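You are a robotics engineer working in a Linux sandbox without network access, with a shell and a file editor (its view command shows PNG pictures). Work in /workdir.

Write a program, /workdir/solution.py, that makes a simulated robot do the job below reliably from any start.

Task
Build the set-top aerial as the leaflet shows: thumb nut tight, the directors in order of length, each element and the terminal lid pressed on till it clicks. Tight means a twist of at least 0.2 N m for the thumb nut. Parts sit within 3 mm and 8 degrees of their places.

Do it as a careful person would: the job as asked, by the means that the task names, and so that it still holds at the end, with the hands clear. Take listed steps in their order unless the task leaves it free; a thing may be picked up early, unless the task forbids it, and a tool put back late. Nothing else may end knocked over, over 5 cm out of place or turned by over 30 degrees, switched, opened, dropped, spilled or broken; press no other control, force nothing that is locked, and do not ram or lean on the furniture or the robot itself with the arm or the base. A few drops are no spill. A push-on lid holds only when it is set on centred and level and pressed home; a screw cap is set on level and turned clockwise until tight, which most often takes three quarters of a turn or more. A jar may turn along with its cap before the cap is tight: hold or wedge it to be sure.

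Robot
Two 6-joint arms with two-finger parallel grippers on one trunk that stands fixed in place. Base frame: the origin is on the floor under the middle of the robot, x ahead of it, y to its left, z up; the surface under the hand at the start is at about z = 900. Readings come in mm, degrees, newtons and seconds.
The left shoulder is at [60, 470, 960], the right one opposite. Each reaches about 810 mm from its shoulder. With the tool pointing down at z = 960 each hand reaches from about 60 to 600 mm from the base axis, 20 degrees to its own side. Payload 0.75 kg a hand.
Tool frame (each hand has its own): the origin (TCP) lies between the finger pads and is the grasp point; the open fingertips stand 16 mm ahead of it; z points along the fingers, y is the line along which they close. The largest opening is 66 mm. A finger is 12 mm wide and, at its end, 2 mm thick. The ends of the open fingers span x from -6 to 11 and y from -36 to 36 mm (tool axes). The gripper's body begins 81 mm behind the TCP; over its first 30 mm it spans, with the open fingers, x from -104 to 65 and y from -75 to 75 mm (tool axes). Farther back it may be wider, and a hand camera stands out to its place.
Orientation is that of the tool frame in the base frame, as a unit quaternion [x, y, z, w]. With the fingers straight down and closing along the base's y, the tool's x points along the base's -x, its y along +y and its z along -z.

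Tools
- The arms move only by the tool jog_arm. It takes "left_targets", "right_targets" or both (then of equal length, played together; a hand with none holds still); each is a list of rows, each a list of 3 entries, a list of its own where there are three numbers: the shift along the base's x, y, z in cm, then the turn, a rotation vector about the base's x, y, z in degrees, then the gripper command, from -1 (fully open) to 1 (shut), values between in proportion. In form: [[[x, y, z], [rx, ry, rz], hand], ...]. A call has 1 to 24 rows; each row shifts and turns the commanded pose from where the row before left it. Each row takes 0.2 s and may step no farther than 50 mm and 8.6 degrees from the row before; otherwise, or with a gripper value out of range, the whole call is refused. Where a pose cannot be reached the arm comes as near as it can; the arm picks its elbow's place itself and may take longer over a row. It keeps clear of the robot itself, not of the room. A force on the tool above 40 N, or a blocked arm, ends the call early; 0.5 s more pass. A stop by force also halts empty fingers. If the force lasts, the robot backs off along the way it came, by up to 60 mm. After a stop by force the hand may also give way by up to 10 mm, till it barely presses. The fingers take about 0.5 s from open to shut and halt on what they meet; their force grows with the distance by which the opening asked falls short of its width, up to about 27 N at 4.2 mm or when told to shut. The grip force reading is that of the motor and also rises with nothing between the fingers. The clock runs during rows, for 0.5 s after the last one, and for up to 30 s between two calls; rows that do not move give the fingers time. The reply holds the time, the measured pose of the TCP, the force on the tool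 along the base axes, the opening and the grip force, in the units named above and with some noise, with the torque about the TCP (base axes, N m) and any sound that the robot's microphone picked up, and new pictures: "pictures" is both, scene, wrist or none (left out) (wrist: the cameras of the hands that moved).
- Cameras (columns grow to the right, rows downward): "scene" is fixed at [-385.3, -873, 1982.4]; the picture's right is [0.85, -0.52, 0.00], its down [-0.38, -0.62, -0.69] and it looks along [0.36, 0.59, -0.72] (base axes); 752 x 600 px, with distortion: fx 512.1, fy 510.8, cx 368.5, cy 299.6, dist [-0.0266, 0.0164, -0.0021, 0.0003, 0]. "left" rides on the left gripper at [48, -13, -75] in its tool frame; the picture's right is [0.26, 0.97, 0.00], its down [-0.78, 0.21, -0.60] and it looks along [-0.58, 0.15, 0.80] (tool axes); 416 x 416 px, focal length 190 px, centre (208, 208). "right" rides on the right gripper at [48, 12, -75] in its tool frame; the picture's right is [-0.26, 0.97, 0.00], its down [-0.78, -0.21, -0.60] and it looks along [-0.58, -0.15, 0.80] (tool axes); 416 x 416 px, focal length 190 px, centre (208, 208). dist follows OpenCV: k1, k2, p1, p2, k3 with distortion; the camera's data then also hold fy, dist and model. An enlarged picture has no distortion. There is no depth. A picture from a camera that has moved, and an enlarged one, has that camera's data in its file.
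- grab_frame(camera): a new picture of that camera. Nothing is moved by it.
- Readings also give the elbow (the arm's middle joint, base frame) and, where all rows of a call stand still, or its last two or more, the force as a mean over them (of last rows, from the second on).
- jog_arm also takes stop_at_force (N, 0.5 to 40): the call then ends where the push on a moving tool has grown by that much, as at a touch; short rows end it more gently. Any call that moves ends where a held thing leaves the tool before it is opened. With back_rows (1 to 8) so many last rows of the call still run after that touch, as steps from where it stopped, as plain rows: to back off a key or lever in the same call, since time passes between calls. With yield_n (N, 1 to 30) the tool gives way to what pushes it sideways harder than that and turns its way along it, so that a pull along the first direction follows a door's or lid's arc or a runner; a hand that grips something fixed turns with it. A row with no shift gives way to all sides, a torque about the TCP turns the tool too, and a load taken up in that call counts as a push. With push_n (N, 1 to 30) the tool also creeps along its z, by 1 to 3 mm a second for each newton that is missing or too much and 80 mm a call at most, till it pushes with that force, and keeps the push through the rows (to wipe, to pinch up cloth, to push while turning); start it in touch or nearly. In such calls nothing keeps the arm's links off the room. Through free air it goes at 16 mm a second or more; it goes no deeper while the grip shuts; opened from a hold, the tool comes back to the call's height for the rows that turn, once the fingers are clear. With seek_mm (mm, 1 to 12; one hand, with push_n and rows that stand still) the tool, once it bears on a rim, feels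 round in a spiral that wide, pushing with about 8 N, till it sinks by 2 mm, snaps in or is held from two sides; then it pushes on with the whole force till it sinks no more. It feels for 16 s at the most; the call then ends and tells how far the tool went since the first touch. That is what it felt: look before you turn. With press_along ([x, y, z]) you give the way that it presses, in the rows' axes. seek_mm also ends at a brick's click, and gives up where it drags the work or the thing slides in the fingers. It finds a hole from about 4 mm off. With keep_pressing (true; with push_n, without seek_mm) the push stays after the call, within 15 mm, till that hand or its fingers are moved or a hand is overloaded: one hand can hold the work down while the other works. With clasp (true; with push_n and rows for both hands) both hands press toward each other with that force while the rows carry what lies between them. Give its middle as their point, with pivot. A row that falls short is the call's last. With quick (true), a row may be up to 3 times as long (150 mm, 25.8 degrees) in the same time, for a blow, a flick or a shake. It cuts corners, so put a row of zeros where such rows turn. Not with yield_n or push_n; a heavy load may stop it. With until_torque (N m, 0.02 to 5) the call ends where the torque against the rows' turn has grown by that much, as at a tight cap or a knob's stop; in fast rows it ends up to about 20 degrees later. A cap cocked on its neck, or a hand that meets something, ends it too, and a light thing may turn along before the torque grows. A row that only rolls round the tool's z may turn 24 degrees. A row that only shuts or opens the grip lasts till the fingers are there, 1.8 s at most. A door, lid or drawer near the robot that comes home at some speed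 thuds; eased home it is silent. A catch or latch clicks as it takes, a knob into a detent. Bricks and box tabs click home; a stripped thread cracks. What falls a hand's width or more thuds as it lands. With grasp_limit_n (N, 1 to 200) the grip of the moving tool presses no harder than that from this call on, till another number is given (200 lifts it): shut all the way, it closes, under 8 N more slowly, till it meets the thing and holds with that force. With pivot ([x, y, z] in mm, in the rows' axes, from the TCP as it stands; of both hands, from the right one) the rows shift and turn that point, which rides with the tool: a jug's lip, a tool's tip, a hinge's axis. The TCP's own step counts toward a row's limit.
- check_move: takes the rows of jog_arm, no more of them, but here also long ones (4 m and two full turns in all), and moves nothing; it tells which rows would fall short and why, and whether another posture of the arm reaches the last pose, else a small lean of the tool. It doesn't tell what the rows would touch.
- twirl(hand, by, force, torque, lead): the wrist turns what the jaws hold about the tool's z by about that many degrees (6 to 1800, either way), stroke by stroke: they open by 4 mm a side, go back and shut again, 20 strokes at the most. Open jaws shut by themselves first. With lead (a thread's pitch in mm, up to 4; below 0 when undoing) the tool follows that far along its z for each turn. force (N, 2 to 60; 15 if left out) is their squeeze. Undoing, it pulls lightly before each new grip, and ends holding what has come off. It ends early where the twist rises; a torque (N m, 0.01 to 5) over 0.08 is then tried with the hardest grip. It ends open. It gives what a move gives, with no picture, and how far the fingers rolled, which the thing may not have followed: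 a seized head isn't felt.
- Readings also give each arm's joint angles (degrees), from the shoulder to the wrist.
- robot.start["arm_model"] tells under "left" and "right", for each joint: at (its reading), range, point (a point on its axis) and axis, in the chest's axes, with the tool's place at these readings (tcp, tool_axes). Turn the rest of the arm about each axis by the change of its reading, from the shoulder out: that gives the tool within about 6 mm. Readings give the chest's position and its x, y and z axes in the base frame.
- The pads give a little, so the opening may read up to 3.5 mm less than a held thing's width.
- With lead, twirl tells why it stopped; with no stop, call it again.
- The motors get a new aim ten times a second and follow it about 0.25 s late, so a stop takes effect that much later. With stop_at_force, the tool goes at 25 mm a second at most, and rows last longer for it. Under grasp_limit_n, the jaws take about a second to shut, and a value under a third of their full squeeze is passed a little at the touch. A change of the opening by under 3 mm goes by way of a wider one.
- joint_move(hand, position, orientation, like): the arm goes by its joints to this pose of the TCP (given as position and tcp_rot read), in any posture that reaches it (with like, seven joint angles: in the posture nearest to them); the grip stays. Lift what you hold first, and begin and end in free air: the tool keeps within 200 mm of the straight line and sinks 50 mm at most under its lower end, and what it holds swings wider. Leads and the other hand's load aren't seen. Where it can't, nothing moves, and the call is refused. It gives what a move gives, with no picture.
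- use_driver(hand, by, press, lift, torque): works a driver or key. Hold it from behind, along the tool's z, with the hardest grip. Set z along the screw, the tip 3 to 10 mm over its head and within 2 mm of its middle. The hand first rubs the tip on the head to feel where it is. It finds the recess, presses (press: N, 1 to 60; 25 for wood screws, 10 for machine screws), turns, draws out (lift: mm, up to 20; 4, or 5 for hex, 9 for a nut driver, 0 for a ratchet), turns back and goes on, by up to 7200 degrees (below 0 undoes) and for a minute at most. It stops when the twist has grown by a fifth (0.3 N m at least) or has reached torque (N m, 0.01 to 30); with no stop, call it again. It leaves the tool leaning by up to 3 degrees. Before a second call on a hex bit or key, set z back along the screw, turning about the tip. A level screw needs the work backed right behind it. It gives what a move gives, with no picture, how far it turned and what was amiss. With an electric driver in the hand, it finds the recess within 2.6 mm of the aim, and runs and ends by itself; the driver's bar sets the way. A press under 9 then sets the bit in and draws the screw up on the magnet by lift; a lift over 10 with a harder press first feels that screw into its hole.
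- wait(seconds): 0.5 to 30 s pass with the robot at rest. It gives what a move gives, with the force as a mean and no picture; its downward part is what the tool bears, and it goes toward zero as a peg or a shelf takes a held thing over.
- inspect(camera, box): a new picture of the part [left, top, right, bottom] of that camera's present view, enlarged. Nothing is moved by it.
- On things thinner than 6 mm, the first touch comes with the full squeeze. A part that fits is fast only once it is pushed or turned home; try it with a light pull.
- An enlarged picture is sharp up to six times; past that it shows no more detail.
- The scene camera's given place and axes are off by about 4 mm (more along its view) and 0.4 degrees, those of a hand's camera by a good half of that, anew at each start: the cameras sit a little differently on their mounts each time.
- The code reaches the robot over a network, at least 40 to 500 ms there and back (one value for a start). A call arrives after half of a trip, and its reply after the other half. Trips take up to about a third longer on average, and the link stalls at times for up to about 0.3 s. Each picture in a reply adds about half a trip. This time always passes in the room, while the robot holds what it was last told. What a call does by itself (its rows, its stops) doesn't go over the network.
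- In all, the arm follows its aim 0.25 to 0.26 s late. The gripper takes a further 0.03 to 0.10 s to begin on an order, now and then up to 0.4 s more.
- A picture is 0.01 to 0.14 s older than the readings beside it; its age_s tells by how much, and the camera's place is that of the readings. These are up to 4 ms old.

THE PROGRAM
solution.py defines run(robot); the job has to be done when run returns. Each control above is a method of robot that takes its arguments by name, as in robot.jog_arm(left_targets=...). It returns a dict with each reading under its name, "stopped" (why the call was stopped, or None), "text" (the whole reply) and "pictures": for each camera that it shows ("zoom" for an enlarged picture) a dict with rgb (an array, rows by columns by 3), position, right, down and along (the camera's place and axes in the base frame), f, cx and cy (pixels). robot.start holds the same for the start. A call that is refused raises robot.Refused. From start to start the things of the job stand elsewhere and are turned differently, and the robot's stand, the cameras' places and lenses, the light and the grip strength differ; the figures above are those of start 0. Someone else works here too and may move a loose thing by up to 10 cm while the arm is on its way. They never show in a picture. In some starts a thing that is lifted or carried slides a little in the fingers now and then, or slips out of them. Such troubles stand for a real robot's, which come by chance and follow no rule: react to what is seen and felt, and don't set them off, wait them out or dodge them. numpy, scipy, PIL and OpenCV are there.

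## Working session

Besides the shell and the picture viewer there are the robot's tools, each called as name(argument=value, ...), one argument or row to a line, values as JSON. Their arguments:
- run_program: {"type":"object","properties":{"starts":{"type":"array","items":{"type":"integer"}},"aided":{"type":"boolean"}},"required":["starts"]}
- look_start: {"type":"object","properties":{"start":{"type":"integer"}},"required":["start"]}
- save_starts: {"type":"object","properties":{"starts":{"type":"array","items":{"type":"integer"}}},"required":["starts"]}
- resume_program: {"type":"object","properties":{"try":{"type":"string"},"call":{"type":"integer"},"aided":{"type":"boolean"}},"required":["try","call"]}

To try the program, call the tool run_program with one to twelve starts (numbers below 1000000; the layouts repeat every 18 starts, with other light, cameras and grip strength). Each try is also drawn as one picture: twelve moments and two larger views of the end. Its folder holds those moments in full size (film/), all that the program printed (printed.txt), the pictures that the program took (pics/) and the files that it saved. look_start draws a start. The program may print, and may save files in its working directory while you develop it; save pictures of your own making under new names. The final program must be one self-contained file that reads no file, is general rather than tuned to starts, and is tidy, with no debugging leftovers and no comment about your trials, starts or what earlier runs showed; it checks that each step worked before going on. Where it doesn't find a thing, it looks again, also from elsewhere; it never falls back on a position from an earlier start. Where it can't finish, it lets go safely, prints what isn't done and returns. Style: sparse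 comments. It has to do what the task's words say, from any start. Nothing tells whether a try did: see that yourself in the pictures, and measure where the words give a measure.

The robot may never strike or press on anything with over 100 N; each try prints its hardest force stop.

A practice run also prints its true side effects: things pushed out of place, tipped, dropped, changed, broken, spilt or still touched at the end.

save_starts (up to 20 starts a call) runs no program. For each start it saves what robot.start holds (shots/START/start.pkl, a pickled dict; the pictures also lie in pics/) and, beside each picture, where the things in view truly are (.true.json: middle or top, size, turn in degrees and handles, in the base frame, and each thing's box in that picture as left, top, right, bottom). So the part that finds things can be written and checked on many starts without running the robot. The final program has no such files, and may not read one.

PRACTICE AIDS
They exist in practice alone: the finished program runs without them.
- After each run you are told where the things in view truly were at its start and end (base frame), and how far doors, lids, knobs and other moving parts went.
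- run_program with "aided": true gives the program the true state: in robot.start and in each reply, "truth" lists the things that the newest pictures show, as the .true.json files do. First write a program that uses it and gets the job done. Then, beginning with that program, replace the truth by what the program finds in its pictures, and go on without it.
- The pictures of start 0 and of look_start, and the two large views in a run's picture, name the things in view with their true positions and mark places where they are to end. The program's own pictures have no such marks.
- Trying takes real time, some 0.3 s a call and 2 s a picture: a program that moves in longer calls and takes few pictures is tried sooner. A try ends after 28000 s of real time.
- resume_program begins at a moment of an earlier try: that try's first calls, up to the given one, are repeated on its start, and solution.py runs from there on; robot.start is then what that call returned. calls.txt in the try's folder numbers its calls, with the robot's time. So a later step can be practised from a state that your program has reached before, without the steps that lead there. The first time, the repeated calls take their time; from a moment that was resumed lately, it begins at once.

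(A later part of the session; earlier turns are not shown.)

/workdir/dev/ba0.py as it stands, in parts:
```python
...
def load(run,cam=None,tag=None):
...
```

```bash
cd /workdir; cat src/f_fit.py src/g_calib.py
```

```text
# ---------------------------------------------------------------- fitting shapes to pictures

class Body:
    """A shape at a pose: in the room, or in the tool frame of the arm that holds it."""

    def __init__(self, name, shape, where=None, holder=None):
        self.name, self.shape, self.local, self.holder = name, shape, where, holder

    @property
    def pose(self):
        return self.holder.tool @ self.local if self.holder else self.local

    @property
    def middle(self):
        return apply(self.pose, (self.shape.low + self.shape.high) / 2)

    def carrier(self, view):
        return view.tools[self.holder] if self.holder else np.eye(4)

    def pose_in(self, view):
        return self.carrier(view) @ self.local

    def at(self, where):
        return Body(self.name, self.shape, where, self.holder)


@functools.cache
def hand_shape(opening):
    solids = [*both_fingers(FINGER, opening), block(56, 150, (-110, -81)), block(60, 60, (-230, -81)),
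              block((-104, 0), 50, (-150, -90)), block((25, 65), 44, (-105, -72))]
    return Shape([("black", corners, 0) for corners in solids], step=25)


def sharpest(views, point, count):
    showing = [v for v in views if v.depth(point) > 40 and v.sees(v.project(point), 8)]
    return sorted(showing, key=lambda v: norm(point - v.eye) / v.f)[:count]


def in_sight(view, points, bodies):
    """Indices of the points that lie in the picture with no body and no hand before them."""
    index = np.nonzero(view.sees(view.project(points)) & (view.depth(points) > 25))[0]
    other = view.arm.rig.other(view.arm)
    for body in [*bodies, Body("hand", hand_shape(round(view.widths[other])), np.eye(4), other)]:
        back, shape = inv(body.pose_in(view)), body.shape
        local, eye = apply(back, points[index]), apply(back, view.eye)
        cuts = (np.stack([shape.low, shape.high])[:, None] - local) / (eye - local + 1e-9)
        hidden = np.maximum(cuts.min(0).max(1), 0) < np.minimum(cuts.max(0).min(1), 1)
        if hidden.any():
            hidden[hidden] = shape.hides(local[hidden], eye)
            index = index[~hidden]
    return index


class Trace:
    """A body's edges in one view, each with the contrast peaks found across it."""

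    STEPS = np.arange(-12, 13)

    def __init__(self, body, view, bodies, reach, most=260):
        self.body, self.view, where = body, view, body.pose_in(view)
        points, along, weight = body.shape.outline(apply(inv(where), view.eye))
        points += np.outer(0.4 * body.shape.edges[4] * (weight == ROD), where[2, :3])  # rods mirror the table below
        index = np.nonzero((weight > 0) & view.sees(view.project(apply(where, points))))[0]
        index = index[::len(index) // most + 1]
        self.index = index = index[in_sight(view, apply(where, points[index]), bodies)]
        self.points, self.weight = points[index], weight[index]
        world = apply(where, self.points)
        self.uv, self.scale = view.project(world), view.depth(world) / view.f
        if not len(index):
            return
        tangent = unit(view.project(world + along[index] @ where[:3, :3].T) - self.uv)
        self.normal = tangent[:, ::-1] * (-1, 1)
        pixel = np.median(self.scale)
        stride = max(reach / pixel / 10, 0.5)
        across = self.uv[:, None] + self.normal[:, None] * self.STEPS[:, None] * stride
        rod, paint = self.weight == ROD, body.shape.edges[5][index, None]
        flank = np.where(rod, 1.45 * body.shape.edges[4][index], 1.0) / self.scale
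        flank = (np.hypot(flank, 1.2)[:, None] * self.normal)[:, None]
        before, after = view.tone(across[:, 1:-1] - flank, stride), view.tone(across[:, 1:-1] + flank, stride)
        strip = sum(view.tone(across + k * tangent[:, None] * max(stride, 1), stride) for k in (-0.6, 0.6)) / 2
        response = contrast(strip[:, 2:], strip[:, :-2]) / min(stride, 1)
        inside, outside = likeness(before, paint), likeness(after, paint)
        fitting = np.where(self.weight[:, None] == CONTOUR, 0.25 + 0.75 * inside - 0.2 * outside * (1 + inside),
                           0.3 + 0.7 * np.maximum(inside, outside))
        if rod.any():
            before, core, after = (view.tone(across[rod, 1:-1] + k * flank[rod], 1 / pixel) for k in (-1, 0, 1))
            response[rod] = np.maximum(contrast(core, (before + after) / 2) - 0.4 * contrast(before, after), 0)
            fitting[rod] = 0.15 + 0.85 * likeness(core, paint[rod])
        left, middle, right = response[:, :-2], response[:, 1:-1], response[:, 2:]
        peak = (middle > left) & (middle >= right)
        self.places = (self.STEPS[2:-2] + peak * 0.5 * (left - right) / (left + right - 2 * middle - 1e-9)) * stride
        self.strength = peak * middle ** 2.2 / (middle ** 2 + 0.045 ** 2) * fitting[:, 1:-1]

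    def errors(self, slide, tolerance):
        """Distances in mm to the likeliest peaks, their weights, and how they change with pose and slide."""
        view, carrier, where = self.view, self.body.carrier(self.view), self.body.pose_in(self.view)
        world = apply(where, self.points)
        uv = view.project(world)
        moved = np.sum((uv - self.uv + slide / self.scale[:, None]) * self.normal, 1)
        gaps = (self.places - moved[:, None]) * self.scale[:, None]
        width = np.hypot(tolerance, 0.6 * self.scale)
        merit = self.strength / (1 + (gaps / width[:, None]) ** 2) ** 2
        best = np.arange(len(gaps)), merit.argmax(1)
        inward = -np.sum(self.normal * (uv - view.centre), 1) / view.f
        pull = np.c_[self.normal, inward] @ view.pose[:3, :3].T
        change = np.c_[pull @ carrier[:3, :3], np.radians(np.cross(world - where[:3, 3], pull)) @ carrier[:3, :3]]
        self.support = np.minimum(merit[best] / 0.6, 1)
        return gaps[best], self.weight * self.support / (2 * width) ** 2, np.c_[change, self.normal]


def fit(bodies, views, others=(), reaches=(6, 3, 1.5), leeway=(10, 10, 10, 10, 10, 10)):
    """Move the bodies onto the edges in the views. Each view may slide a little as a whole."""
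    first, count = [b.local for b in bodies], 6 * len(bodies)
    slides = np.zeros((len(views), 2))
    stiffness = np.r_[np.resize(np.array(leeway, float), count), np.full(slides.size, 0.5)] ** -2
    for reach in reaches:
        traces = {(i, j): Trace(body, view, [*bodies, *others], reach)
                  for i, body in enumerate(bodies) for j, view in enumerate(views)}
        traces = {key: trace for key, trace in traces.items() if len(trace.points) > 5}
        for share in (0.6, 0.45, 0.3, 0.2):
            drift = np.r_[np.concatenate([offset(b.local, f) for b, f in zip(bodies, first)]), slides.ravel()]
            H, g = np.diag(stiffness), -stiffness * drift
            for (i, j), trace in traces.items():
                gap, weight, change = trace.errors(slides[j], reach * share)
                k = np.r_[6 * i:6 * i + 6, count + 2 * j:count + 2 * j + 2]
                H[np.ix_(k, k)] += change.T @ (change * weight[:, None])
                g[k] += change.T @ (gap * weight)
            step = np.linalg.solve(H, g)
            slides += step[count:].reshape(-1, 2)
            for i, body in enumerate(bodies):
                body.local = nudged(body.local, step[6 * i:6 * i + 6])
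    doubt = np.sqrt(np.diag(inv(H)))
    for i, body in enumerate(bodies):
        own = [trace for key, trace in traces.items() if key[0] == i]
        body.support = sum(t.support @ t.weight for t in own) / (sum(t.weight.sum() for t in own) + 5)
        body.doubt = doubt[6 * i:6 * i + 6]
    return traces, slides


# ---------------------------------------------------------------- calibration

def match_views(views):
    """Rays to the same detail in two views: (view, view, ray, ray) in the cameras' axes."""
    sift, matcher, details = cv2.SIFT_create(contrastThreshold=0.012), cv2.BFMatcher(), []
    for view in views:
        spots, looks = sift.detectAndCompute(cv2.cvtColor(view.rgb, cv2.COLOR_RGB2GRAY), view.clear.astype(np.uint8))
        details.append((view.local_rays(np.array([s.pt for s in spots]).reshape(-1, 2) + 0.25), looks))
    found = []
    for i, j in itertools.combinations(range(len(views)), 2):
        if min(len(details[i][0]), len(details[j][0])) < 20:
            continue
        pairs = np.array([(a.queryIdx, a.trainIdx) for a, b in matcher.knnMatch(details[i][1], details[j][1], k=2)
                          if a.distance < 0.72 * b.distance], int).reshape(-1, 2)
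        found.append((np.full(len(pairs), i), np.full(len(pairs), j),
                      details[i][0][pairs[:, 0]], details[j][0][pairs[:, 1]]))
    return [np.concatenate(column) for column in zip(*found)]


def intersect(views, first, second, ray1, ray2):
    """Where pairs of rays meet, by what angle (in pixels) they miss, and the sine of their parallax."""
    poses = np.array([v.pose for v in views])
    a, b = np.einsum("nij,nj->ni", poses[first, :3, :3], ray1), np.einsum("nij,nj->ni", poses[second, :3, :3], ray2)
    base, normal = poses[second, :3, 3] - poses[first, :3, 3], np.cross(a, b)
    miss = np.sum(base * normal, 1) / np.sqrt(norm(np.cross(base, a)) ** 2 + norm(np.cross(base, b)) ** 2 + 1)
    s, t = (np.sum(np.cross(base, r) * normal, 1) / np.maximum(norm(normal) ** 2, 1e-9) for r in (b, a))
    points = poses[first, :3, 3] + (a * s[:, None] + base + b * t[:, None]) / 2
    return points, miss * views[0].f, norm(normal) * (np.minimum(s, t) > 60)


def balance(arm, views):
    spots = np.array(list(itertools.product(range(300, 620, 8), range(-600, 500, 8), [TABLE])))
    tones = np.concatenate([v.tone(v.project(spots))[v.sees(v.project(spots)) & (norm(spots - v.eye) < 500)]
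                            for v in views if v.arm is arm]) + arm.table_tone
    arm.table_tone = np.median(tones[tones[:, 0] > np.percentile(tones[:, 0], 15)], 0)


class Calibration:
    """Finds both arms' errors from the fingers, from details seen in several views, and from the parts."""

    SPREAD = np.tile([0.5, 0.3, 0.3, 3, 3, 3, 0.2, 0.2, 0.3, 0.2, 0.2, 0.2, 6, 3, 2], 2)

    def __init__(self, arms, views):
        self.arms, self.views = arms, views
        for arm in arms:
            self.locate_camera(arm, [v for v in views if v.arm is arm])
        self.expected = self.errors
        self.matches = match_views(views)
        for tolerance in (12, 8, 5, 3, 2, 1.2, 0.8, 0.5, 0.35, 0.25, 0.25):
            close = np.abs(self.misses(self.errors)) < 5 * max(tolerance, 1)
            self.matches = [column[close] for column in self.matches]
            self.adopt(self.errors + np.linalg.solve(*self.equations(tolerance)), views)
        for arm in arms:
            balance(arm, views)

    @property
    def errors(self):
        return np.concatenate([arm.errors for arm in self.arms])

    def adopt(self, errors, views):
        for arm, own in zip(self.arms, errors.reshape(2, -1)):
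            arm.errors = own.copy()
        for view in views:
            view.update()

    def locate_camera(self, arm, views):
        balance(arm, views)
        shape = Shape([("black", corners, 0) for corners in both_fingers(PAD, FULL_OPENING)], step=1.5)
        shape.edges = [column[shape.edges[0][:, 2] > PAD[:, 2].min()] for column in shape.edges]
        for view in views:
            view.clear[:] = True
        tries = [Body("pads", shape, pose(start), arm) for start in [*block(5, 5, 5), *ring(5, 4, 0)]]
        for pads in tries:
            fit([pads], views[::2], reaches=(5, 2.5, 1), leeway=(4, 4, 4, 0.02, 0.02, 0.02))
        arm.errors[6:9] = -max(tries, key=lambda pads: pads.support).local[:3, 3]
        for view in views:
            view.update()
            view.mask_fingers(1.5)

    def misses(self, errors):
        self.adopt(errors, self.views)
        return intersect(self.views, *self.matches)[1]

    def equations(self, tolerance):
        errors = self.errors
        change = np.stack([self.misses(errors + d) for d in 0.01 * np.eye(len(errors))], 1)
        miss = self.misses(errors)
        change = (change - miss[:, None]) / 0.01
        weight = 1 / (1 + (miss / tolerance) ** 2) ** 2 / (2 * tolerance) ** 2
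        return (change.T @ (change * weight[:, None]) + np.diag(self.SPREAD ** -2),
                -change.T @ (weight * miss) - (errors - self.expected) / self.SPREAD ** 2)

    def refine(self, bodies, views, grounded):
        """Adjust errors and bodies together. The grounded body lies flat on the table."""
        n = len(self.SPREAD)
        for reach in (5, 3, 2):
            traces = [(i, Trace(body, view, bodies, reach, 100)) for i, body in enumerate(bodies)
                      for view in sharpest(views, body.middle, 9)]
            errors, poses = self.errors, np.array([v.pose for v in views])
            motion = []
            for d in 0.01 * np.eye(n):
                self.adopt(errors + d, views)
                motion.append(offset(np.array([v.pose for v in views]), poses) / 0.01)
            self.adopt(errors, views)
            motion = dict(zip(views, np.stack(motion, -1)))
            for share in (0.5, 0.35, 0.25):
                H, g = np.eye(n + 6 * len(bodies)) * 0.05, np.zeros(n + 6 * len(bodies))
                H[:n, :n], g[:n] = self.equations(0.25)
                k = n + 6 * bodies.index(grounded) + np.arange(2, 5)
                H[k, k] += 25
                g[k] += 25 * offset(levelled(grounded.local, TABLE), grounded.local)[2:5]
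                for i, trace in traces:
                    if len(trace.points) > 10:
                        gap, weight, change = trace.errors(np.zeros(2), reach * share)
                        weight /= max(1, weight.sum() * 0.15 ** 2)
                        lever = np.radians(np.cross(bodies[i].local[:3, 3] - trace.view.eye, change[:, :3]))
                        change = np.c_[-np.c_[change[:, :3], change[:, 3:6] + lever] @ motion[trace.view], change[:, :6]]
                        k = np.r_[:n, n + 6 * i:n + 6 * i + 6]
                        H[np.ix_(k, k)] += change.T @ (change * weight[:, None])
                        g[k] += change.T @ (gap * weight)
                step = np.linalg.solve(H, g)
                self.adopt(self.errors + step[:n], views)
                for body, move in zip(bodies, step[n:].reshape(-1, 6)):
                    body.local = nudged(body.local, move)

    def landmarks(self):
        points, miss, parallax = intersect(self.views, *self.matches)
        return points[(np.abs(miss) < 0.4) & (parallax > 0.15)]
```

```bash
cd /workdir; cat src/h_find.py; cat dev/t_find.py dev/off.py dev/rec.py dev/build.py; cat solution.py
```

```text
# ---------------------------------------------------------------- finding parts

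WORK_LOW, WORK_HIGH = np.array([190, -830, TABLE + 3]), np.array([740, 830, TABLE + 112])
MARKS = {  # the patch of paint that gives a part away: paint, place, size
    "foot": ("slate", (0, 0, 8), 100), "director board": ("wood", (0, 0, 6), 170),
    "fittings board": ("wood", (0, 0, 6), 170), "boom": ("red", (-228, 0, 8), 10),
    "reflector": ("black", (0, 0, 30), 18), "dipole": ("white", (0, 0, 13), 30),
    **{paint: (paint, (0, 0, 6), 18) for paint in DIRECTORS},
    "nut": ("brass", (0, 0, 10), 20), "mast": ("black", (0, 0, 95), 24), "lid": ("grey", (0, 0, 5), 30)}
FIXTURES = ("foot", "director board", "fittings board")


def resting_ups(name):
    """The directions of a part that can point up when it lies about."""
    if name in FIXTURES:
        return [EZ]
    return {"boom": [EZ, EY, -EY], "mast": [EZ, EX + 0.17 * EZ, EY + 0.06 * EZ], "nut": [EZ, -EZ, EX, EX + EZ],
            "lid": [EZ, -EZ, EX, EY], "reflector": [EZ, EX, EX + EZ]}.get(name, [EZ, -EZ, EX, EX + EZ])


def standing(up):
    return spin(0, 180) if up[2] < -0.99 else pose(R=swing(up, EZ))


class Votes:
    """For each place in a box of the room: how well the views agree that it has a given paint."""

    def __init__(self, views, paints, low, high, step):
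        self.paints, self.low, self.step = np.array(paints, np.float32), low, step
        self.grid = np.stack(np.meshgrid(*map(np.arange, low, high, [step] * 3), indexing="ij"), -1)
        places = self.grid.reshape(-1, 3)
        total, count = np.zeros((len(places), len(paints)), np.float32), np.full(len(places), 0.15)
        for view in views:
            rough = self.grid[:, :, 0].reshape(-1, 3)
            uv, slack = view.project(rough), view.f * (high[2] - low[2]) / 200
            near = np.all((uv > -slack) & (uv < view.size + slack), -1) & (norm(rough - view.eye) < 620)
            index = np.nonzero(np.repeat(near, self.grid.shape[2]))[0]
            uv = view.project(places[index])
            seen = view.sees(uv)
            index, (u, v) = index[seen], uv[seen].astype(int).T
            weight = np.minimum(view.f / norm(places[index] - view.eye), 1).astype(np.float32) ** 2
            total[index] += weight[:, None] * view.likeness(self.paints)[v, u]
            count[index] += weight
        self.shares = (total / count[:, None]).reshape(self.grid.shape[:3] + (-1,))

    def channel(self, paints):
        return norm(np.asarray(paints)[..., None, :] - self.paints).argmin(-1)

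    def read(self, points, channel):
        cell = np.clip((points - self.low) / self.step + 0.5, 0, np.array(self.grid.shape[:3]) - 1).astype(int)
        return self.shares[cell[..., 0], cell[..., 1], cell[..., 2], channel]

    def patches(self, paint, size):
        """Middles of patches of about this size, the clearest first."""
        share, blur = self.shares[..., self.channel(PAINTS[paint])] ** 2, size / 4 / self.step
        share = share[:, :, :2] if size > 60 else share
        share = (ndimage.gaussian_filter(share, (blur, blur, 0.5), mode="constant")
                 - 0.8 * ndimage.gaussian_filter(share, (3 * blur, 3 * blur, 0.5), mode="constant"))
        peaks = (share == ndimage.maximum_filter(share, 5)) & (share > 0.004)
        return self.grid[peaks][np.argsort(-share[peaks])]


def guesses(body, mark, views, chance):
    """Poses that explain the paints round a mark, the best one for each way the part may lie."""
    shape, (_, anchor, size) = body.shape, MARKS[body.name]
    radius = norm(shape.corners - anchor).max() + size / 4 + 8
    step = np.clip(radius / 40, 2, 5)
    low = np.r_[mark[:2] - radius, TABLE + 1]
    high = np.r_[mark[:2] + radius, mark[2] + min(radius, 10 + shape.high[2] - anchor[2]) + 12]
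    votes = Votes(views, np.unique(shape.paints, axis=0), low, high, step)
    channel = votes.channel(shape.paints)
    odds = 1 / np.sqrt(np.bincount(channel)[channel]) * np.where(size > 60, 1.03 - np.abs(shape.normals[:, 2]), 1)
    pick = chance.choice(len(channel), 160, p=odds / odds.sum())
    skin, normals, channel = shape.skin[pick] - anchor, shape.normals[pick], channel[pick]
    gyration = np.sqrt(np.mean(norm(skin) ** 2) - np.mean(skin ** 2, 0))
    free = np.array([0, 0, 1]) if body.name in FIXTURES else np.ones(3)

    def merit(T):
        inner = apply(T, skin - normals * (1.8 + size / 50))
        outer = apply(T, skin + normals * (3.5 + size / 50))
        sunk = np.maximum(TABLE - inner[..., 2].min(-1), 0)
        return np.mean(votes.read(inner, channel) - 0.7 * votes.read(outer, channel), -1) - 0.02 * sunk

    found = []
    for up in resting_ups(body.name):
        start = np.r_[mark[:2], TABLE + anchor[2]] if body.name in FIXTURES else mark
        T = pose(start) @ spin(2, np.arange(0, 360, 1.5)) @ standing(up)
        for spread in (9, 7, 5, 4, 3, 2, 1.5, 1):
            T = np.repeat(T[np.argsort(-merit(T))[:2 + int(spread * 2)]], 16, 0)
            noise = chance.normal(size=(len(T), 6)) * spread * (np.arange(len(T)) % 16 > 0)[:, None]
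            T = T @ pose(noise[:, :3] * (0.3 + size / 150) * (1, 1, free[0]),
                         rot(np.degrees(noise[:, 3:] / np.maximum(gyration, 25)) * free))
        score = merit(T)
        found.append((score.max(), T[score.argmax()] @ shift(*-np.array(anchor))))
    return found


def identify(body, marks, views, others, chance, enough=0.95):
    """The best fit of the body at any of the marks, or None."""
    best = None
    for mark in marks:
        showing = sharpest(views, mark, 7)
        if body.shape.high.max() > 110:
            showing += [v for v in views if v.f < 250 and v not in showing and norm(v.eye - mark) < 700]
        options = guesses(body, mark, showing, chance) if len(showing) > 1 else []
        for merit, where in options:
            if merit < max(0.1, 0.6 * max(m for m, _ in options), 0.6 * best.merit if best else 0):
                continue
            for turn in (0, 180) if body.name == "fittings board" else (0,):
                guess = Body(body.name, body.shape, where @ spin(2, turn))
                fit([guess], sharpest(views, guess.middle, 8 if body.shape.high.max() > 110 else 4), others)
                lowest = apply(guess.local, body.shape.corners)[:, 2].min() - TABLE
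                guess.merit = merit
                guess.score = (guess.support + 0.7 * merit + 0.02 * (guess.local[2, 2] > 0.9)
                               - 0.03 * max(-2 - lowest, lowest - 26, 0))
                if best is None or guess.score > best.score:
                    best = guess
        if best and best.score > enough:
            break
    return best
from off import *
def cmp(b,t,G=np.eye(4)):
    c=apply(G,np.array([*t['centre'][:2],np.mean(t['foot_top_z'])])); e=norm(b.middle-c); til=abs(angle(b.local[:3,2],EZ)-t['tilt'])
    yaw=abs((heading(b.local[:3,0])-t['yaw']+90)%180-90) if t['tilt']<60 and b.name!='nut' else 0
    if b.name in('boom','fittings board'): yaw=abs((heading(b.local[:3,0])-t['yaw']+180)%360-180)
    return e,til,yaw
if __name__=='__main__':
  for s in map(int,sys.argv[1:]):
    rig,V,T=aligned(s); V=[v for v in V if v.f<200]; t0=time.time(); chance=np.random.default_rng(0)
    votes=Votes(V,[PAINTS[p] for p in {m[0] for m in MARKS.values()}],WORK_LOW,WORK_HIGH,6); out=[f'{s} votes {time.time()-t0:.1f}s']; B=[]
    for n,(paint,anchor,size) in MARKS.items():
        marks=votes.patches(paint,size)[:60]
        for o in B:
            if 'board' not in o.name or 'board' in n: marks=marks[o.shape.distance(apply(inv(o.local),marks))>3]
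        b=identify(Body(n,SH[n]),marks[:6],V,B,chance)
        if b is None: out.append(f'**{n} none'); continue
        B.append(b)
        if n in T:
            e=cmp(b,T[n]); bad=e[0]>4 or max(e[1:])>10
            out.append(f'{"**" if bad else ""}{n[:4]} {b.support:.2f}/{b.merit:.2f}'.replace('0.','.')+(f' {np.round(e)} rank {np.argmin(norm(marks-T[n]["centre"]))}' if bad else ''))
    print(*out,f'{time.time()-t0:.0f}s',flush=True)
import sys,glob,pickle,time; sys.path.insert(0,'/workdir/dev')
import build; build.build()
from core import *
import core
from mont import mont
np.set_printoptions(precision=2,suppress=True,linewidth=200)
class Fake:
    def __init__(s,start): s.start=start
def rig_of(run):
    import os
    f=run+'/start.pkl'
    if not os.path.exists(f): f='/workdir/shots/%s/start.pkl'%run.split('start')[-1]
    return Rig(Fake(pickle.load(open(f,'rb'))))
def views_of(run,rig,tag=None,lo=0,hi=99999):
    out=[]
    for x in sorted(glob.glob(run+'/rec/*.pkl')):
        n=int(x.split('/')[-1][:4])
        if not lo<=n<=hi: continue
        d=pickle.load(open(x,'rb'))
        if d['cam']=='scene' or (tag and d['tag']!=tag): continue
        d['rgb']=cv2.imread(x[:-3]+'png')[...,::-1].copy()
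        keep=rig.state; rig.state=d['state']; v=View(rig.arms[d['cam']=='right'],d); rig.state=keep; v.n=n; v.state=d['state']; out.append(v)
    return out
def load8(s,base='008'):
    run=f'/workdir/runs/008_start{s}'; rig=rig_of(run); E,P=pickle.load(open(run+'/cal.pkl','rb'))
    for a,e in zip(rig.arms,E): a.errors=e
    rig.points=P
    V=views_of(run,rig)
    for a in rig.arms: balance(a,[v for v in V if v.f<200])
    return rig,(V if base=='008' else views_of(run.replace('008',base),rig))
def draw(v,bodies,others=(),k=2,crop=None,gamma=1):
    im=cv2.resize((255*(v.rgb/255)**gamma).astype(np.uint8),None,fx=k,fy=k,interpolation=cv2.INTER_CUBIC); U=[]
    for b in bodies:
        t=Trace(b,v,[*bodies,*others],1.5,most=9999)
        if len(t.points)<1: continue
        t.errors(np.zeros(2),.5); U.append(t.uv)
        for u,s in zip(t.uv,t.support): cv2.circle(im,tuple(np.round((u*k-.5)*4).astype(int)),5,(int(255*(1-s)),int(255*s),0 if s>.5 else 255),-1,cv2.LINE_AA,2)
    if crop and U:
        U=np.concatenate(U)*k; c=(U.min(0)+U.max(0))/2; h=min((U.max(0)-U.min(0)).max()/2+15,208*k); c=np.clip(c,h,416*k-h)
        im=cv2.resize(im[int(c[1]-h):int(c[1]+h),int(c[0]-h):int(c[0]+h)],(crop,crop),interpolation=cv2.INTER_AREA)
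    elif crop: im=cv2.resize(im,(crop,crop))
    return im
NM={'lid':'cap','aerial foot':'foot','thumb nut':'nut','terminal lid':'lid'}
def truth_pose(t,shape): return shift(*t['centre'][:2],np.mean(t['foot_top_z']))@spin(2,t['yaw'])@shift(*-(shape.low+shape.high)/2)
SH=part_shapes(); LEN={v:k for k,v in DIRECTORS.items()}
def tname(t): return LEN[int(max(t['size']))] if t['name']=='director' else NM.get(t['name'],t['name'])
def truth_hyps(t):
    sh=SH[tname(t)]; c=(sh.low+sh.high)/2; C=shift(*t['centre'][:2],np.mean(t['foot_top_z']))
    out=[]
    for az in (np.arange(0,360,15) if t['tilt']%180>1 else [0,90]):
        R=spin(2,az)@spin(0,t['tilt'])@spin(2,-az)
        for y in ([t['yaw']-heading(R[:3,0])] if abs(R[2,0])<.95 else np.arange(0,360,6)): out.append(C@spin(2,y)@R@pose(-c))
    return out
def aligned(s,base='008'):
    """views + truth poses moved into the calibrated frame"""
    rig,V=load8(s,base); gt=pickle.load(open(f'/workdir/runs/008_start{s}/gt.pkl','rb')); T={tname(t):t for t in rig.state['truth']}
    N=[n for n in gt if n not in('boom','foot','reflector','dipole')]
    P=np.array([Body(n,SH[n],gt[n][0]).middle for n in N]); Q=np.array([(*T[n]['centre'][:2],np.mean(T[n]['foot_top_z'])) for n in N])
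    x=least_squares(lambda x:(apply(shift(*x[:3])@spin(2,x[3]),Q)-P).ravel(),np.zeros(4),loss='soft_l1',f_scale=.3).x; G=shift(*x[:3])@spin(2,x[3])
    for v in V: v.pose=inv(G)@v.pose; v.eye=v.pose[:3,3]
    return rig,V,T
def rectify(v,T,xs,ys,z,axes=(0,1,2)):
    G=np.zeros((len(ys),len(xs),3)); G[...,axes[0]]=xs; G[...,axes[1]]=ys[:,None]; G[...,axes[2]]=z; G=apply(T,G.reshape(-1,3)).reshape(G.shape)
    uv=v.project(G); return sample(v.rgb,uv),v.sees(uv)&(v.depth(G)>0)
import os,time,pickle,cv2,numpy as np
class Rec:
    def __init__(s,robot,n=0,last=None):
        s.r=robot; s.n=n; s.last=dict(last or {}); s.last.update(robot.start); s.log=open('log.txt','w'); os.makedirs('rec',exist_ok=True); s.t0=time.time()
        s.start=robot.start; s.Refused=robot.Refused; s.tag=''; s.calls=open('calls.pkl','wb')
    def P(s,*a): print(*a,file=s.log,flush=True)
    def __getattr__(s,name):
        def f(**k):
            t=time.time()
            try: r=getattr(s.r,name)(**k)
            except s.Refused as e:
                s.P('REFUSED',name,e); raise
            s.n+=1
            s.last.update({a:b for a,b in r.items() if a!='pictures' and 'times;' not in a})
            for cam,p in (r.get('pictures') or {}).items():
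                d={a:b for a,b in p.items() if a!='rgb'}; d['cam']=k.get('camera',cam); d['state']={a:b for a,b in s.last.items() if a not in('pictures','text','arm_model')}; d['tag']=s.tag
                cv2.imwrite(f'rec/{s.n:04d}_{d["cam"]}.png',p['rgb'][...,::-1]); pickle.dump(d,open(f'rec/{s.n:04d}_{d["cam"]}.pkl','wb')); p['call']=s.n
            pickle.dump((s.n,name,k,{a:b for a,b in r.items() if a!='pictures'}),s.calls); s.calls.flush()
            extra=[l for l in r['text'].split('\n') if not l.startswith(('left_','right_','chest','time','left joints','right joints')) and 'times;' not in l]
            hs=[h for h in('left','right') if h+'_targets' in k or k.get('hand')==h]
            info=' '.join(f"{h[0].upper()} {r[h+'_position']} F{r[h+'_contact_force']} w{r[h+'_width']}/{r[h+'_gripper_force']}" for h in hs if h+'_position' in r).replace(', ',' ')
            opt={a:(np.round(b,2).tolist() if not isinstance(b,(str,bool)) else b) for a,b in k.items() if not a.endswith('targets') and a not in('box','camera','hand','pictures')}
            s.P(f'#{s.n}',name[:4],k.get('camera',''),info,opt or '',r.get('stopped') or '',extra or '')
            return r
        return f
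import glob,sys
def build():
    s=''.join(open(f).read() for f in sorted(glob.glob('/workdir/src/[a-z]_*.py')))
    open('/workdir/dev/core.py','w').write(s); return s
if __name__=='__main__': build()
import sys; sys.path.insert(0,'/workdir/dev')
from core import *
from rec import *
SURVEY=[(260,150,1135,10,-10,0),(330,200,1135,-60,0,-12),(360,330,1150,-75,-12,-8),(370,470,1180,-65,0,-12),(340,600,1190,-80,-15,0),
 (260,620,1190,-10,-18,0),(330,480,1180,5,0,10),(290,340,1150,-5,-22,-8),(370,540,1190,70,-8,10),(370,400,1160,80,-15,5),(360,260,1140,65,0,12),(320,110,1125,75,0,20),(290,30,1125,0,-15,20)]
def run(robot):
    rb=Rec(robot); rig=Rig(rb); pickle.dump(robot.start,open('start.pkl','wb'))
    rb.tag='cal'
    def st(a,p): return shift(p[0],a.side*p[1],p[2])@fingers_down(a.side*p[3],p[4],a.side*p[5])
    for k,p in enumerate(SURVEY):
        groups=[rig.arms] if p[1]>=140 else [[a] for a in rig.arms]
        for g in groups:
            rows={}
            for a in rig.arms:
                T=st(a,p if a in g else SURVEY[10]); assert a.margin(T)>0,(p,a.ik(T))
                path=a.arc(T); rows[a]=a.rows(list(path)+[path[-1]])
            rig.play(rows)
            for a in g: rig.call('grab_frame',camera=a.name)
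    rb.tag='close'
    rig.play({a:a.rows(a.arc(st(a,SURVEY[7]))) for a in rig.arms})
    names=['aerial foot','mast','boom','thumb nut','reflector','dipole','director','terminal lid']
    th=sorted([t for t in robot.start['truth'] if t['name'] in names],key=lambda t:t['centre'][1])
    for a in rig.arms:
        mine=[np.array(t['centre']) for t in th if t['centre'][1]*a.side>0]
        need=[[] for _ in mine]
        c=np.array(list(itertools.product((220,300,380),np.arange(60,650,60)*a.side,(1140,),range(-90,91,30),(-20,0,20))),float)
        T=pose(c[:,:3])@fingers_down(c[:,3],c[:,4]); T=T[a.margin(T)>3]; C=T@a.mount
        X=apply(inv(C),np.array(mine)); uv=208+189.8*X[...,:2]/X[...,2:]
        vis=(X[...,2]>0)&(uv.min(-1)>40)&(uv[...,0]<376)&((uv[...,1]<125)|((abs(uv[...,0]-212)<35)&(uv[...,1]<300)))
        d=C[:,None,:3,3]-np.array(mine); vis&=(norm(d)<480)&(angle(d,EZ)<52)
        for it in range(6):
            gain=np.stack([vis[:,i]*(len(n)<2)*(angle(d[:,i],n[0])>30 if n else 1)*(1.5-norm(d[:,i])/600) for i,n in enumerate(need)],1)
            k=np.argmax(gain.sum(1))
            if gain[k].sum()==0: break
            path=a.arc(T[k]); a.follow(list(path)+[path[-1]])
            for i in np.nonzero(gain[k])[0]:
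                need[i].append(d[k,i]); hw=min(100,189.8*110/X[k,i,2]); u=np.clip(uv[k,i],hw,416-hw)
                rig.call('inspect',camera=a.name,box=[u[0]-hw,u[1]-hw,u[0]+hw,u[1]+hw])
        a.follow(a.arc(st(a,SURVEY[7])))
```

```bash
cd /workdir; export OMP_NUM_THREADS=1; sed -i 's/return self.grid\[peaks\]\[np.argsort/return self.grid[:, :, :share.shape[2]][peaks][np.argsort/' src/h_find.py; (timeout 500 python dev/t_find.py 0 1 2 3 4 5 > tmp/f1.txt 2>&1 &  sleep 2; timeout 500 python dev/t_find.py 6 7 8 10 13 16 > tmp/f2.txt 2>&1; wait); cat tmp/f1.txt tmp/f2.txt
```

```text
0 votes 1.1s **foot .21/.18 [72.  2.  0.] rank 1 **dire .20/.31 [684.   1.  86.] rank 1 **fitt .11/.22 [143.   1. 152.] rank 3 **boom .10/.15 [468.  99. 132.] rank 48 **refl .20/.23 [293.  47.  72.] rank 6 dipo .53/.46 **red .20/.18 [869.  87.  81.] rank 46 oran .62/.48 yell .54/.42 gree .57/.49 blue .61/.55 purp .65/.51 whit .65/.51 **nut .60/.48 [ 2. 26.  0.] rank 0 mast .39/.33 **lid .40/.41 [ 5. 15.  0.] rank 0 25s
1 votes 0.9s **foot .32/.28 [31.  0.  0.] rank 1 **dire .17/.32 [60.  1.  4.] rank 3 **fitt .14/.31 [718.   1.   3.] rank 1 **boom .71/.50 [ 1. 81.  0.] rank 0 **refl .25/.24 [11.  8.  0.] rank 10 dipo .70/.42 **red .55/.44 [ 2. 24.  0.] rank 0 oran .75/.52 **yell .45/.39 [ 3. 30.  1.] rank 1 gree .75/.52 blue .62/.42 purp .66/.46 whit .58/.44 nut .74/.47 **mast .22/.27 [203.   8.   0.] rank 12 lid .74/.50 18s
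2 votes 1.0s **foot .19/.18 [59.  1.  0.] rank 0 **dire .22/.32 [22.  1.  2.] rank 2 **fitt .10/.26 [ 99.   0. 105.] rank 0 boom .58/.40 refl .61/.40 dipo .56/.47 red .76/.53 **oran .69/.50 [ 1. 16.  0.] rank 0 **yell .52/.49 [ 2. 11.  0.] rank 0 gree .68/.51 blue .72/.53 purp .71/.51 whit .77/.53 nut .63/.49 mast .50/.38 lid .71/.43 20s
3 votes 0.9s **foot .32/.29 [22.  1.  1.] rank 0 **dire .21/.27 [677.   1.   5.] rank 1 **boom .10/.15 [138. 129.  26.] rank 51 refl .46/.22 dipo .47/.29 **red .15/.15 [873. 145.  46.] rank 23 oran .74/.49 **yell .42/.36 [ 1. 16.  0.] rank 1 gree .56/.42 blue .56/.52 purp .63/.44 **whit .22/.37 [81. 23. 19.] rank 40 **nut .69/.41 [ 2. 30.  0.] rank 0 mast .64/.35 **lid .62/.45 [ 2. 12.  1.] rank 0 29s
4 votes 1.0s **foot .33/.33 [23.  1.  0.] rank 0 **dire .22/.24 [490.   1.   0.] rank 0 **boom .64/.45 [ 4. 99.  0.] rank 55 **refl .19/.20 [291.  56.  72.] rank 9 dipo .62/.47 red .62/.44 **oran .57/.40 [ 2. 15.  0.] rank 0 yell .50/.40 gree .65/.57 **blue .47/.40 [ 1. 11.  3.] rank 0 **purp .52/.44 [ 3. 26.  1.] rank 0 whit .57/.47 nut .56/.41 **mast .13/.21 [271.  15.  38.] rank 6 **lid .58/.49 [ 3. 17.  1.] rank 0 23s
5 votes 1.0s **foot .26/.27 [22.  1.  0.] rank 1 **dire .18/.24 [573.   0.   3.] rank 4 **fitt .26/.29 [678.   1.   4.] rank 3 **boom .72/.44 [ 2. 81.  0.] rank 43 refl .51/.23 dipo .49/.39 red .61/.35 oran .58/.39 yell .59/.36 gree .61/.47 blue .61/.39 **purp .72/.47 [ 2. 13.  4.] rank 0 **whit .49/.42 [ 7. 66.  0.] rank 14 nut .69/.50 mast .43/.37 **lid .36/.37 [ 6. 16.  4.] rank 0 27s
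6 votes 1.1s **foot .36/.29 [13.  1.  0.] rank 1 **boom .19/.18 [891.  29.   4.] rank 49 **refl .17/.20 [17. 13.  0.] rank 10 **dipo .16/.24 [419.  30.  24.] rank 6 **red .53/.48 [ 2. 19.  0.] rank 0 oran .70/.43 **yell .46/.47 [ 2. 16.  1.] rank 0 gree .74/.50 blue .77/.54 **purp .58/.50 [ 2. 21.  0.] rank 0 whit .70/.51 **nut .69/.46 [ 1. 11.  0.] rank 0 **mast .19/.25 [426.  88.  27.] rank 13 **lid .42/.40 [ 2. 12.  1.] rank 0 23s
7 votes 0.9s **foot .23/.20 [59.  1.  1.] rank 1 **dire .18/.30 [497.   1.   0.] rank 1 boom .51/.45 **refl .23/.23 [274.  50.  88.] rank 11 dipo .61/.44 red .57/.42 oran .54/.44 yell .69/.53 **gree .56/.46 [ 2. 24.  0.] rank 0 blue .49/.46 purp .60/.48 **whit .43/.45 [  9. 160.   0.] rank 0 nut .64/.42 mast .56/.36 **lid .58/.42 [  4. 178.   0.] rank 0 26s
8 votes 1.0s **foot .21/.22 [47.  1.  1.] rank 1 **boom .65/.42 [ 3. 87.  0.] rank 51 **refl .24/.22 [14. 19.  0.] rank 3 dipo .70/.49 red .62/.40 oran .59/.43 **yell .43/.37 [ 3. 24.  0.] rank 0 gree .52/.45 blue .52/.49 purp .62/.42 **whit .43/.38 [  9. 178.   0.] rank 0 mast .66/.33 **lid .66/.50 [ 3. 13.  1.] rank 0 27s
10 votes 1.0s **foot .29/.24 [49.  1.  0.] rank 1 **dire .21/.31 [34.  0.  0.] rank 4 **fitt .12/.22 [193.   1. 108.] rank 0 **boom .57/.41 [  8. 102.   0.] rank 59 **refl .20/.24 [277.  44.  86.] rank 13 dipo .61/.35 red .67/.43 **oran .54/.34 [ 2. 18.  0.] rank 0 yell .54/.33 gree .57/.45 blue .64/.55 purp .66/.47 **whit .37/.40 [  8. 179.   0.] rank 0 **nut .76/.43 [ 1. 13.  0.] rank 0 mast .49/.35 lid .78/.48 26s
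13 votes 1.0s **foot .28/.26 [27.  1.  1.] rank 1 **dire .34/.35 [4. 4. 1.] rank 2 **fitt .14/.26 [ 29.   0. 159.] rank 0 **boom .20/.17 [573.  29. 173.] rank 40 refl .69/.27 dipo .70/.42 red .72/.43 oran .72/.50 yell .59/.44 gree .49/.45 **blue .60/.55 [ 3. 18.  0.] rank 0 purp .68/.55 whit .61/.52 **nut .61/.39 [ 3. 42.  0.] rank 0 **mast .21/.22 [468. 118.  29.] rank 18 **lid .58/.43 [ 3. 13.  1.] rank 0 22s
16 votes 1.0s **foot .25/.20 [57.  2.  1.] rank 1 **dire .19/.28 [63.  1.  2.] rank 2 **boom .71/.46 [  2. 102.   1.] rank 0 **refl .25/.36 [14.  8.  0.] rank 5 dipo .57/.42 red .63/.38 oran .65/.41 **yell .60/.43 [ 2. 17.  0.] rank 0 gree .69/.47 blue .59/.40 purp .63/.42 whit .60/.36 **nut .56/.48 [621.  83.   0.] rank 1 mast .51/.32 lid .72/.44 25s
```

View /workdir/start0/pics/000_scene.png

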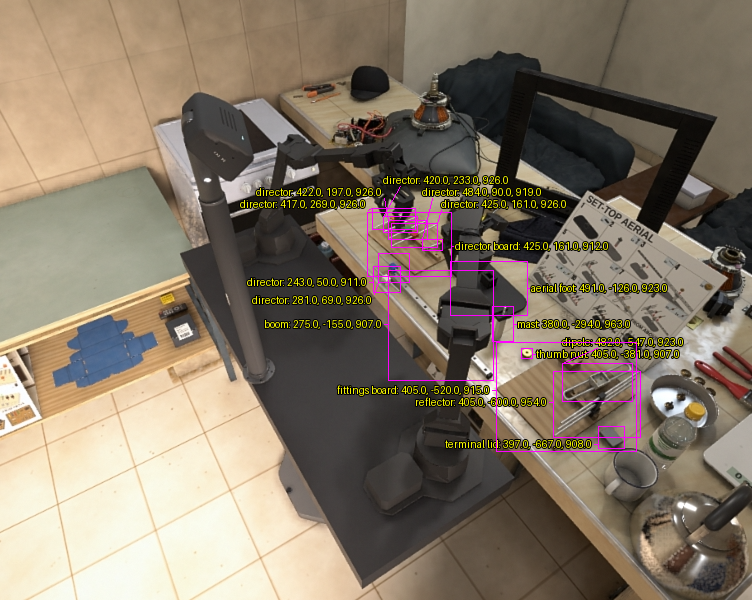

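```bash
cd /workdir; cat dev/lay.py; cat dev/t_cal.py dev/gt.py dev/mont.py; python - <<'E'
import pickle
s=pickle.load(open('runs/008_start0/start.pkl','rb'))
for t in s['truth']: print({k:v for k,v in t.items() if k not in('box','boxes')})
print(s['text'][-1500:])
E
```

```text
from off import *
import json
COL=dict(red=(220,0,0),orange=(255,140,0),yellow=(220,200,0),green=(0,170,0),blue=(0,0,255),purple=(150,0,200),white=(120,200,200),foot=(60,60,60),mast=(0,0,0),boom=(130,130,130),nut=(200,150,0),reflector=(0,0,0),dipole=(255,0,255),lid=(0,120,120))
def px(p): return (np.c_[850-p[:,1],820-p[:,0]]*.33).astype(np.int32)
ims=[]
for s in range(18):
    im=np.full((235,560,3),255,np.uint8); T={}
    for f in glob.glob(f'shots/{s}/pics/*.true.json'):
        for t in json.load(open(f))['things']: T[tname(t)]=t
    for sg in(-1,1): cv2.circle(im,tuple(px(np.array([[60,470*sg]]))[0]),int(520*.33),(200,200,255))
    d=np.array(T['boom']['centre'][:2])-(275,-155)
    cv2.line(im,*px(np.array([[220+d[0],850],[220+d[0],-850]])),(150,100,50))
    for c,r in(((440,-755),32),((320,-755),42),((328,-905),90)): cv2.circle(im,tuple(px((c+d)[None])[0]),int(r*.33),(0,200,200))
    cv2.polylines(im,[px(frame(193,420,0)[:,:2]+(711,-390)+d)],1,(0,200,200))
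    for n,t in T.items():
        P=apply(shift(*t['centre'])@spin(2,t['yaw']),frame(*(t['size'][:2] if n not in DIRECTORS else (5,max(t['size']))),0))
        cv2.polylines(im,[px(P)],1,COL.get(n,(200,170,120)),1+(t['tilt']>30))
    ims.append(im)
mont(ims,'tmp/a.png',3)
from off import *
def rigid(P,Q):
    p,q=P.mean(0),Q.mean(0); a=np.sum(np.cross(P-p,Q-q)[:,2])/np.sum((P-p)[:,:2]**2); R=rot([0,0,np.degrees(a)]); d=(P-p)@R.T+q*(1,1,0)+p*(0,0,1)-Q
    return f'shift {p-q} turn {np.degrees(a):.2f} rms {np.sqrt((d**2).mean(0))} max {abs(d).max():.1f}'
for s in sys.argv[1:]:
    run=f'runs/008_start{s}'; rig=rig_of(run); V=views_of(run,rig,'cal'); t0=time.time()
    cal=Calibration(rig.arms,V); t1=time.time(); V=V+views_of(run,rig,'close'); B=[]; Q=[]
    for t in rig.state['truth']:
        n=tname(t)
        if n not in SH: continue
        H=[Body(n,SH[n],T) for T in truth_hyps(t)]; c=np.array(t['centre']); W=sharpest(V,c,5)
        for h in H: h.T0=h.local; fit([h],W[:3],reaches=(9,4))
        b=max(H,key=lambda h:h.support); T0=b.T0; rng=np.random.default_rng(0)
        H=[b]+[b.at(nudged(T0,rng.normal(size=6)*(4,3,2,0,0,10*(n=='nut')))) for _ in range(8)]
        for h in H: fit([h],W)
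        B.append(max(H,key=lambda h:h.support)); Q.append(b.at(T0).middle)
    Q=np.array(Q); print(s,'%.1fs'%(t1-t0),rigid(np.array([b.middle for b in B]),Q),np.mean([b.support for b in B]).round(2)); t0=time.time()
    cal.refine(B,V,B[0]); t1=time.time()
    for b in B: fit([b],sharpest(V,b.middle,5))
    print('  %.1fs'%(t1-t0),rigid(np.array([b.middle for b in B]),Q),np.mean([b.support for b in B]).round(2),flush=True)
    pickle.dump(([a.errors for a in rig.arms],cal.landmarks()),open(run+'/cal.pkl','wb')); pickle.dump({b.name:(b.local,b.support) for b in B},open(run+'/gt.pkl','wb'))
from off import *
for s in map(int,sys.argv[1:]):
    rig,V=load8(s); out={}
    for t in rig.state['truth']:
        n=tname(t)
        if n not in SH: continue
        H=[Body(n,SH[n],T) for T in truth_hyps(t)]; c=np.array(t['centre'])
        W=sorted([v for v in V if v.sees(v.project(c),20) and v.depth(c)>0],key=lambda v:v.depth(c)/v.f)[:5]
        if not W: print('unseen',s,n); continue
        for h in H: h.T0=h.local; fit([h],W[:3],reaches=(5,2))
        b=max(H,key=lambda h:h.support); T0=b.T0; rng=np.random.default_rng(0)
        H=[b]+[b.at(nudged(T0,rng.normal(size=6)*(2,2,2,0,0,10*(n=='nut')))) for _ in range(6)]
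        for h in H: fit([h],W)
        b=max(H,key=lambda h:h.support); m=(b.shape.low+b.shape.high)/2
        out[n]=(b.local,b.support,apply(b.local,m)-apply(T0,m),offset(b.local,T0)[3:],T0)
    pickle.dump(out,open(f'/workdir/runs/008_start{s}/gt.pkl','wb'))
    print(s,' '.join(f'{n[:3]}{np.round(o[2]).astype(int)}'.replace('  ',' ').replace('[ ','[') for n,o in out.items()),flush=True)
import sys
from PIL import Image, ImageDraw
def mont(files,out,cols=3,w=None,labels=None):
    ims=[Image.open(f).convert('RGB') if isinstance(f,str) else Image.fromarray(f) for f in files]
    if w: ims=[i.resize((w,int(i.height*w/i.width)),Image.LANCZOS) for i in ims]
    W=max(i.width for i in ims);H=max(i.height for i in ims)
    rows=(len(ims)+cols-1)//cols
    M=Image.new('RGB',(W*cols,H*rows))
    d=ImageDraw.Draw(M)
    for k,i in enumerate(ims):
        M.paste(i,((k%cols)*W,(k//cols)*H))
        l=labels[k] if labels else (files[k].split('/')[-1] if isinstance(files[k],str) else str(k))
        d.text(((k%cols)*W+2,(k//cols)*H+2),str(l),fill=(255,255,0),stroke_width=1,stroke_fill=(0,0,0))
    M.save(out)
if __name__=='__main__':
    mont(sys.argv[4:],sys.argv[1],int(sys.argv[2]),int(sys.argv[3]) or None)
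{'name': 'aerial foot', 'centre': [491.0, -126.0, 923.0], 'size': [260.0, 124.0, 46.0], 'yaw': -93.0, 'tilt': 0, 'foot_top_z': [900.0, 946.0]}
{'name': 'mast', 'centre': [380.0, -294.0, 963.0], 'size': [40.0, 24.0, 126.0], 'yaw': 172.0, 'tilt': 0, 'foot_top_z': [900.0, 1026.0]}
{'name': 'boom', 'centre': [275.0, -155.0, 907.0], 'size': [464.0, 15.0, 15.0], 'yaw': -90.0, 'tilt': 0, 'foot_top_z': [900.0, 915.0]}
{'name': 'thumb nut', 'centre': [405.0, -381.0, 907.0], 'size': [26.0, 26.0, 15.0], 'yaw': 74.0, 'tilt': 0, 'foot_top_z': [900.0, 915.0]}
{'name': 'reflector', 'centre': [405.0, -600.0, 954.0], 'size': [18.0, 260.0, 79.0], 'yaw': -90.0, 'tilt': 0, 'foot_top_z': [915.0, 994.0]}
{'name': 'dipole', 'centre': [482.0, -547.0, 923.0], 'size': [32.0, 230.0, 31.0], 'yaw': -95.0, 'tilt': 10, 'foot_top_z': [899.0, 948.0]}
{'name': 'director', 'centre': [425.0, 161.0, 926.0], 'size': [18.0, 188.0, 23.0], 'yaw': -86.0, 'tilt': 0, 'foot_top_z': [915.0, 938.0]}
{'name': 'director', 'centre': [417.0, 269.0, 926.0], 'size': [18.0, 179.0, 23.0], 'yaw': -86.0, 'tilt': 0, 'foot_top_z': [915.0, 938.0]}
{'name': 'director', 'centre': [484.0, 90.0, 919.0], 'size': [18.0, 170.0, 23.0], 'yaw': -85.0, 'tilt': 10, 'foot_top_z': [893.0, 946.0]}
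{'name': 'director', 'centre': [422.0, 197.0, 926.0], 'size': [18.0, 161.0, 23.0], 'yaw': -86.0, 'tilt': 0, 'foot_top_z': [915.0, 938.0]}
{'name': 'director', 'centre': [281.0, 69.0, 926.0], 'size': [18.0, 152.0, 23.0], 'yaw': 3.0, 'tilt': 0, 'foot_top_z': [915.0, 938.0]}
{'name': 'director', 'centre': [420.0, 233.0, 926.0], 'size': [18.0, 143.0, 23.0], 'yaw': -86.0, 'tilt': 0, 'foot_top_z': [915.0, 938.0]}
{'name': 'director', 'centre': [243.0, 50.0, 911.0], 'size': [18.0, 134.0, 23.0], 'yaw': -177.0, 'tilt': 0, 'foot_top_z': [900.0, 923.0]}
{'name': 'terminal lid', 'centre': [397.0, -667.0, 908.0], 'size': [34.0, 44.0, 16.0], 'yaw': 173.0, 'tilt': 0, 'foot_top_z': [900.0, 916.0]}
{'name': 'director board', 'centre': [425.0, 161.0, 912.0], 'size': [250.0, 200.0, 24.0], 'yaw': -86.0, 'tilt': 0, 'foot_top_z': [900.0, 924.0]}
{'name': 'fittings board', 'centre': [405.0, -520.0, 915.0], 'size': [200.0, 280.0, 30.0], 'yaw': -90.0, 'tilt': 0, 'foot_top_z': [900.0, 930.0]}
time: 0.0
left_position: [276.6, 84.8, 1113.5]
left_tcp_rot: [0.002, 1.0, 0.008, -0.004]
left_contact_force: [0.0, -0.2, -0.5]
left_moment: [-0.03, -0.02, 0.0]
left_width: 65.9
left_gripper_force: 0.1
left_joint angles: [60.7, 20.4, 0.0, 51.6, 0.0, 109.0, 60.4]
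left_elbow: [136.3, 333.0, 1221.9]
right_position: [296.4, -192.6, 1114.8]
right_tcp_rot: [-0.001, 1.0, -0.006, -0.005]
right_contact_force: [-0.2, -0.1, -0.2]
right_moment: [0.03, 0.01, -0.02]
right_width: 66.1
right_gripper_force: 0.0
right_joint angles: [49.5, 2.6, 0.0, 76.4, 0.0, 101.9, 49.4]
right_elbow: [107.7, -415.4, 1255.5]
chest position: [-0.0, -0.0, 960.0]
chest axes: [[1.0, 0.0, 0.0], [0.0, 1.0, 0.0], [0.0, 0.0, 1.0]]
```

```bash
cd /workdir; rm -f tmp/a.png; python dev/lay.py; ls runs; ls runs/008_start0 | head -20; cat runs/008_start0/calls.txt | head -5; head -c 600 runs/008_start0/printed.txt
```

```text
002_start0
003_start0
004_start0
004_start10
004_start16
005_start15
005_start16
005_start7
006_start12
007_start12
007_start9
008_start0
008_start1
008_start10
008_start13
008_start16
008_start2
008_start3
008_start4
008_start5
008_start6
008_start7
008_start8
cal.pkl
calls.pkl
calls.txt
film
film.png
gt.pkl
log.txt
pics
printed.txt
rec
solution.py
start.pkl
1 1.2 s jog_arm
2 1.4 s grab_frame
3 1.6 s grab_frame
4 4.5 s jog_arm
5 4.7 s grab_frame
```

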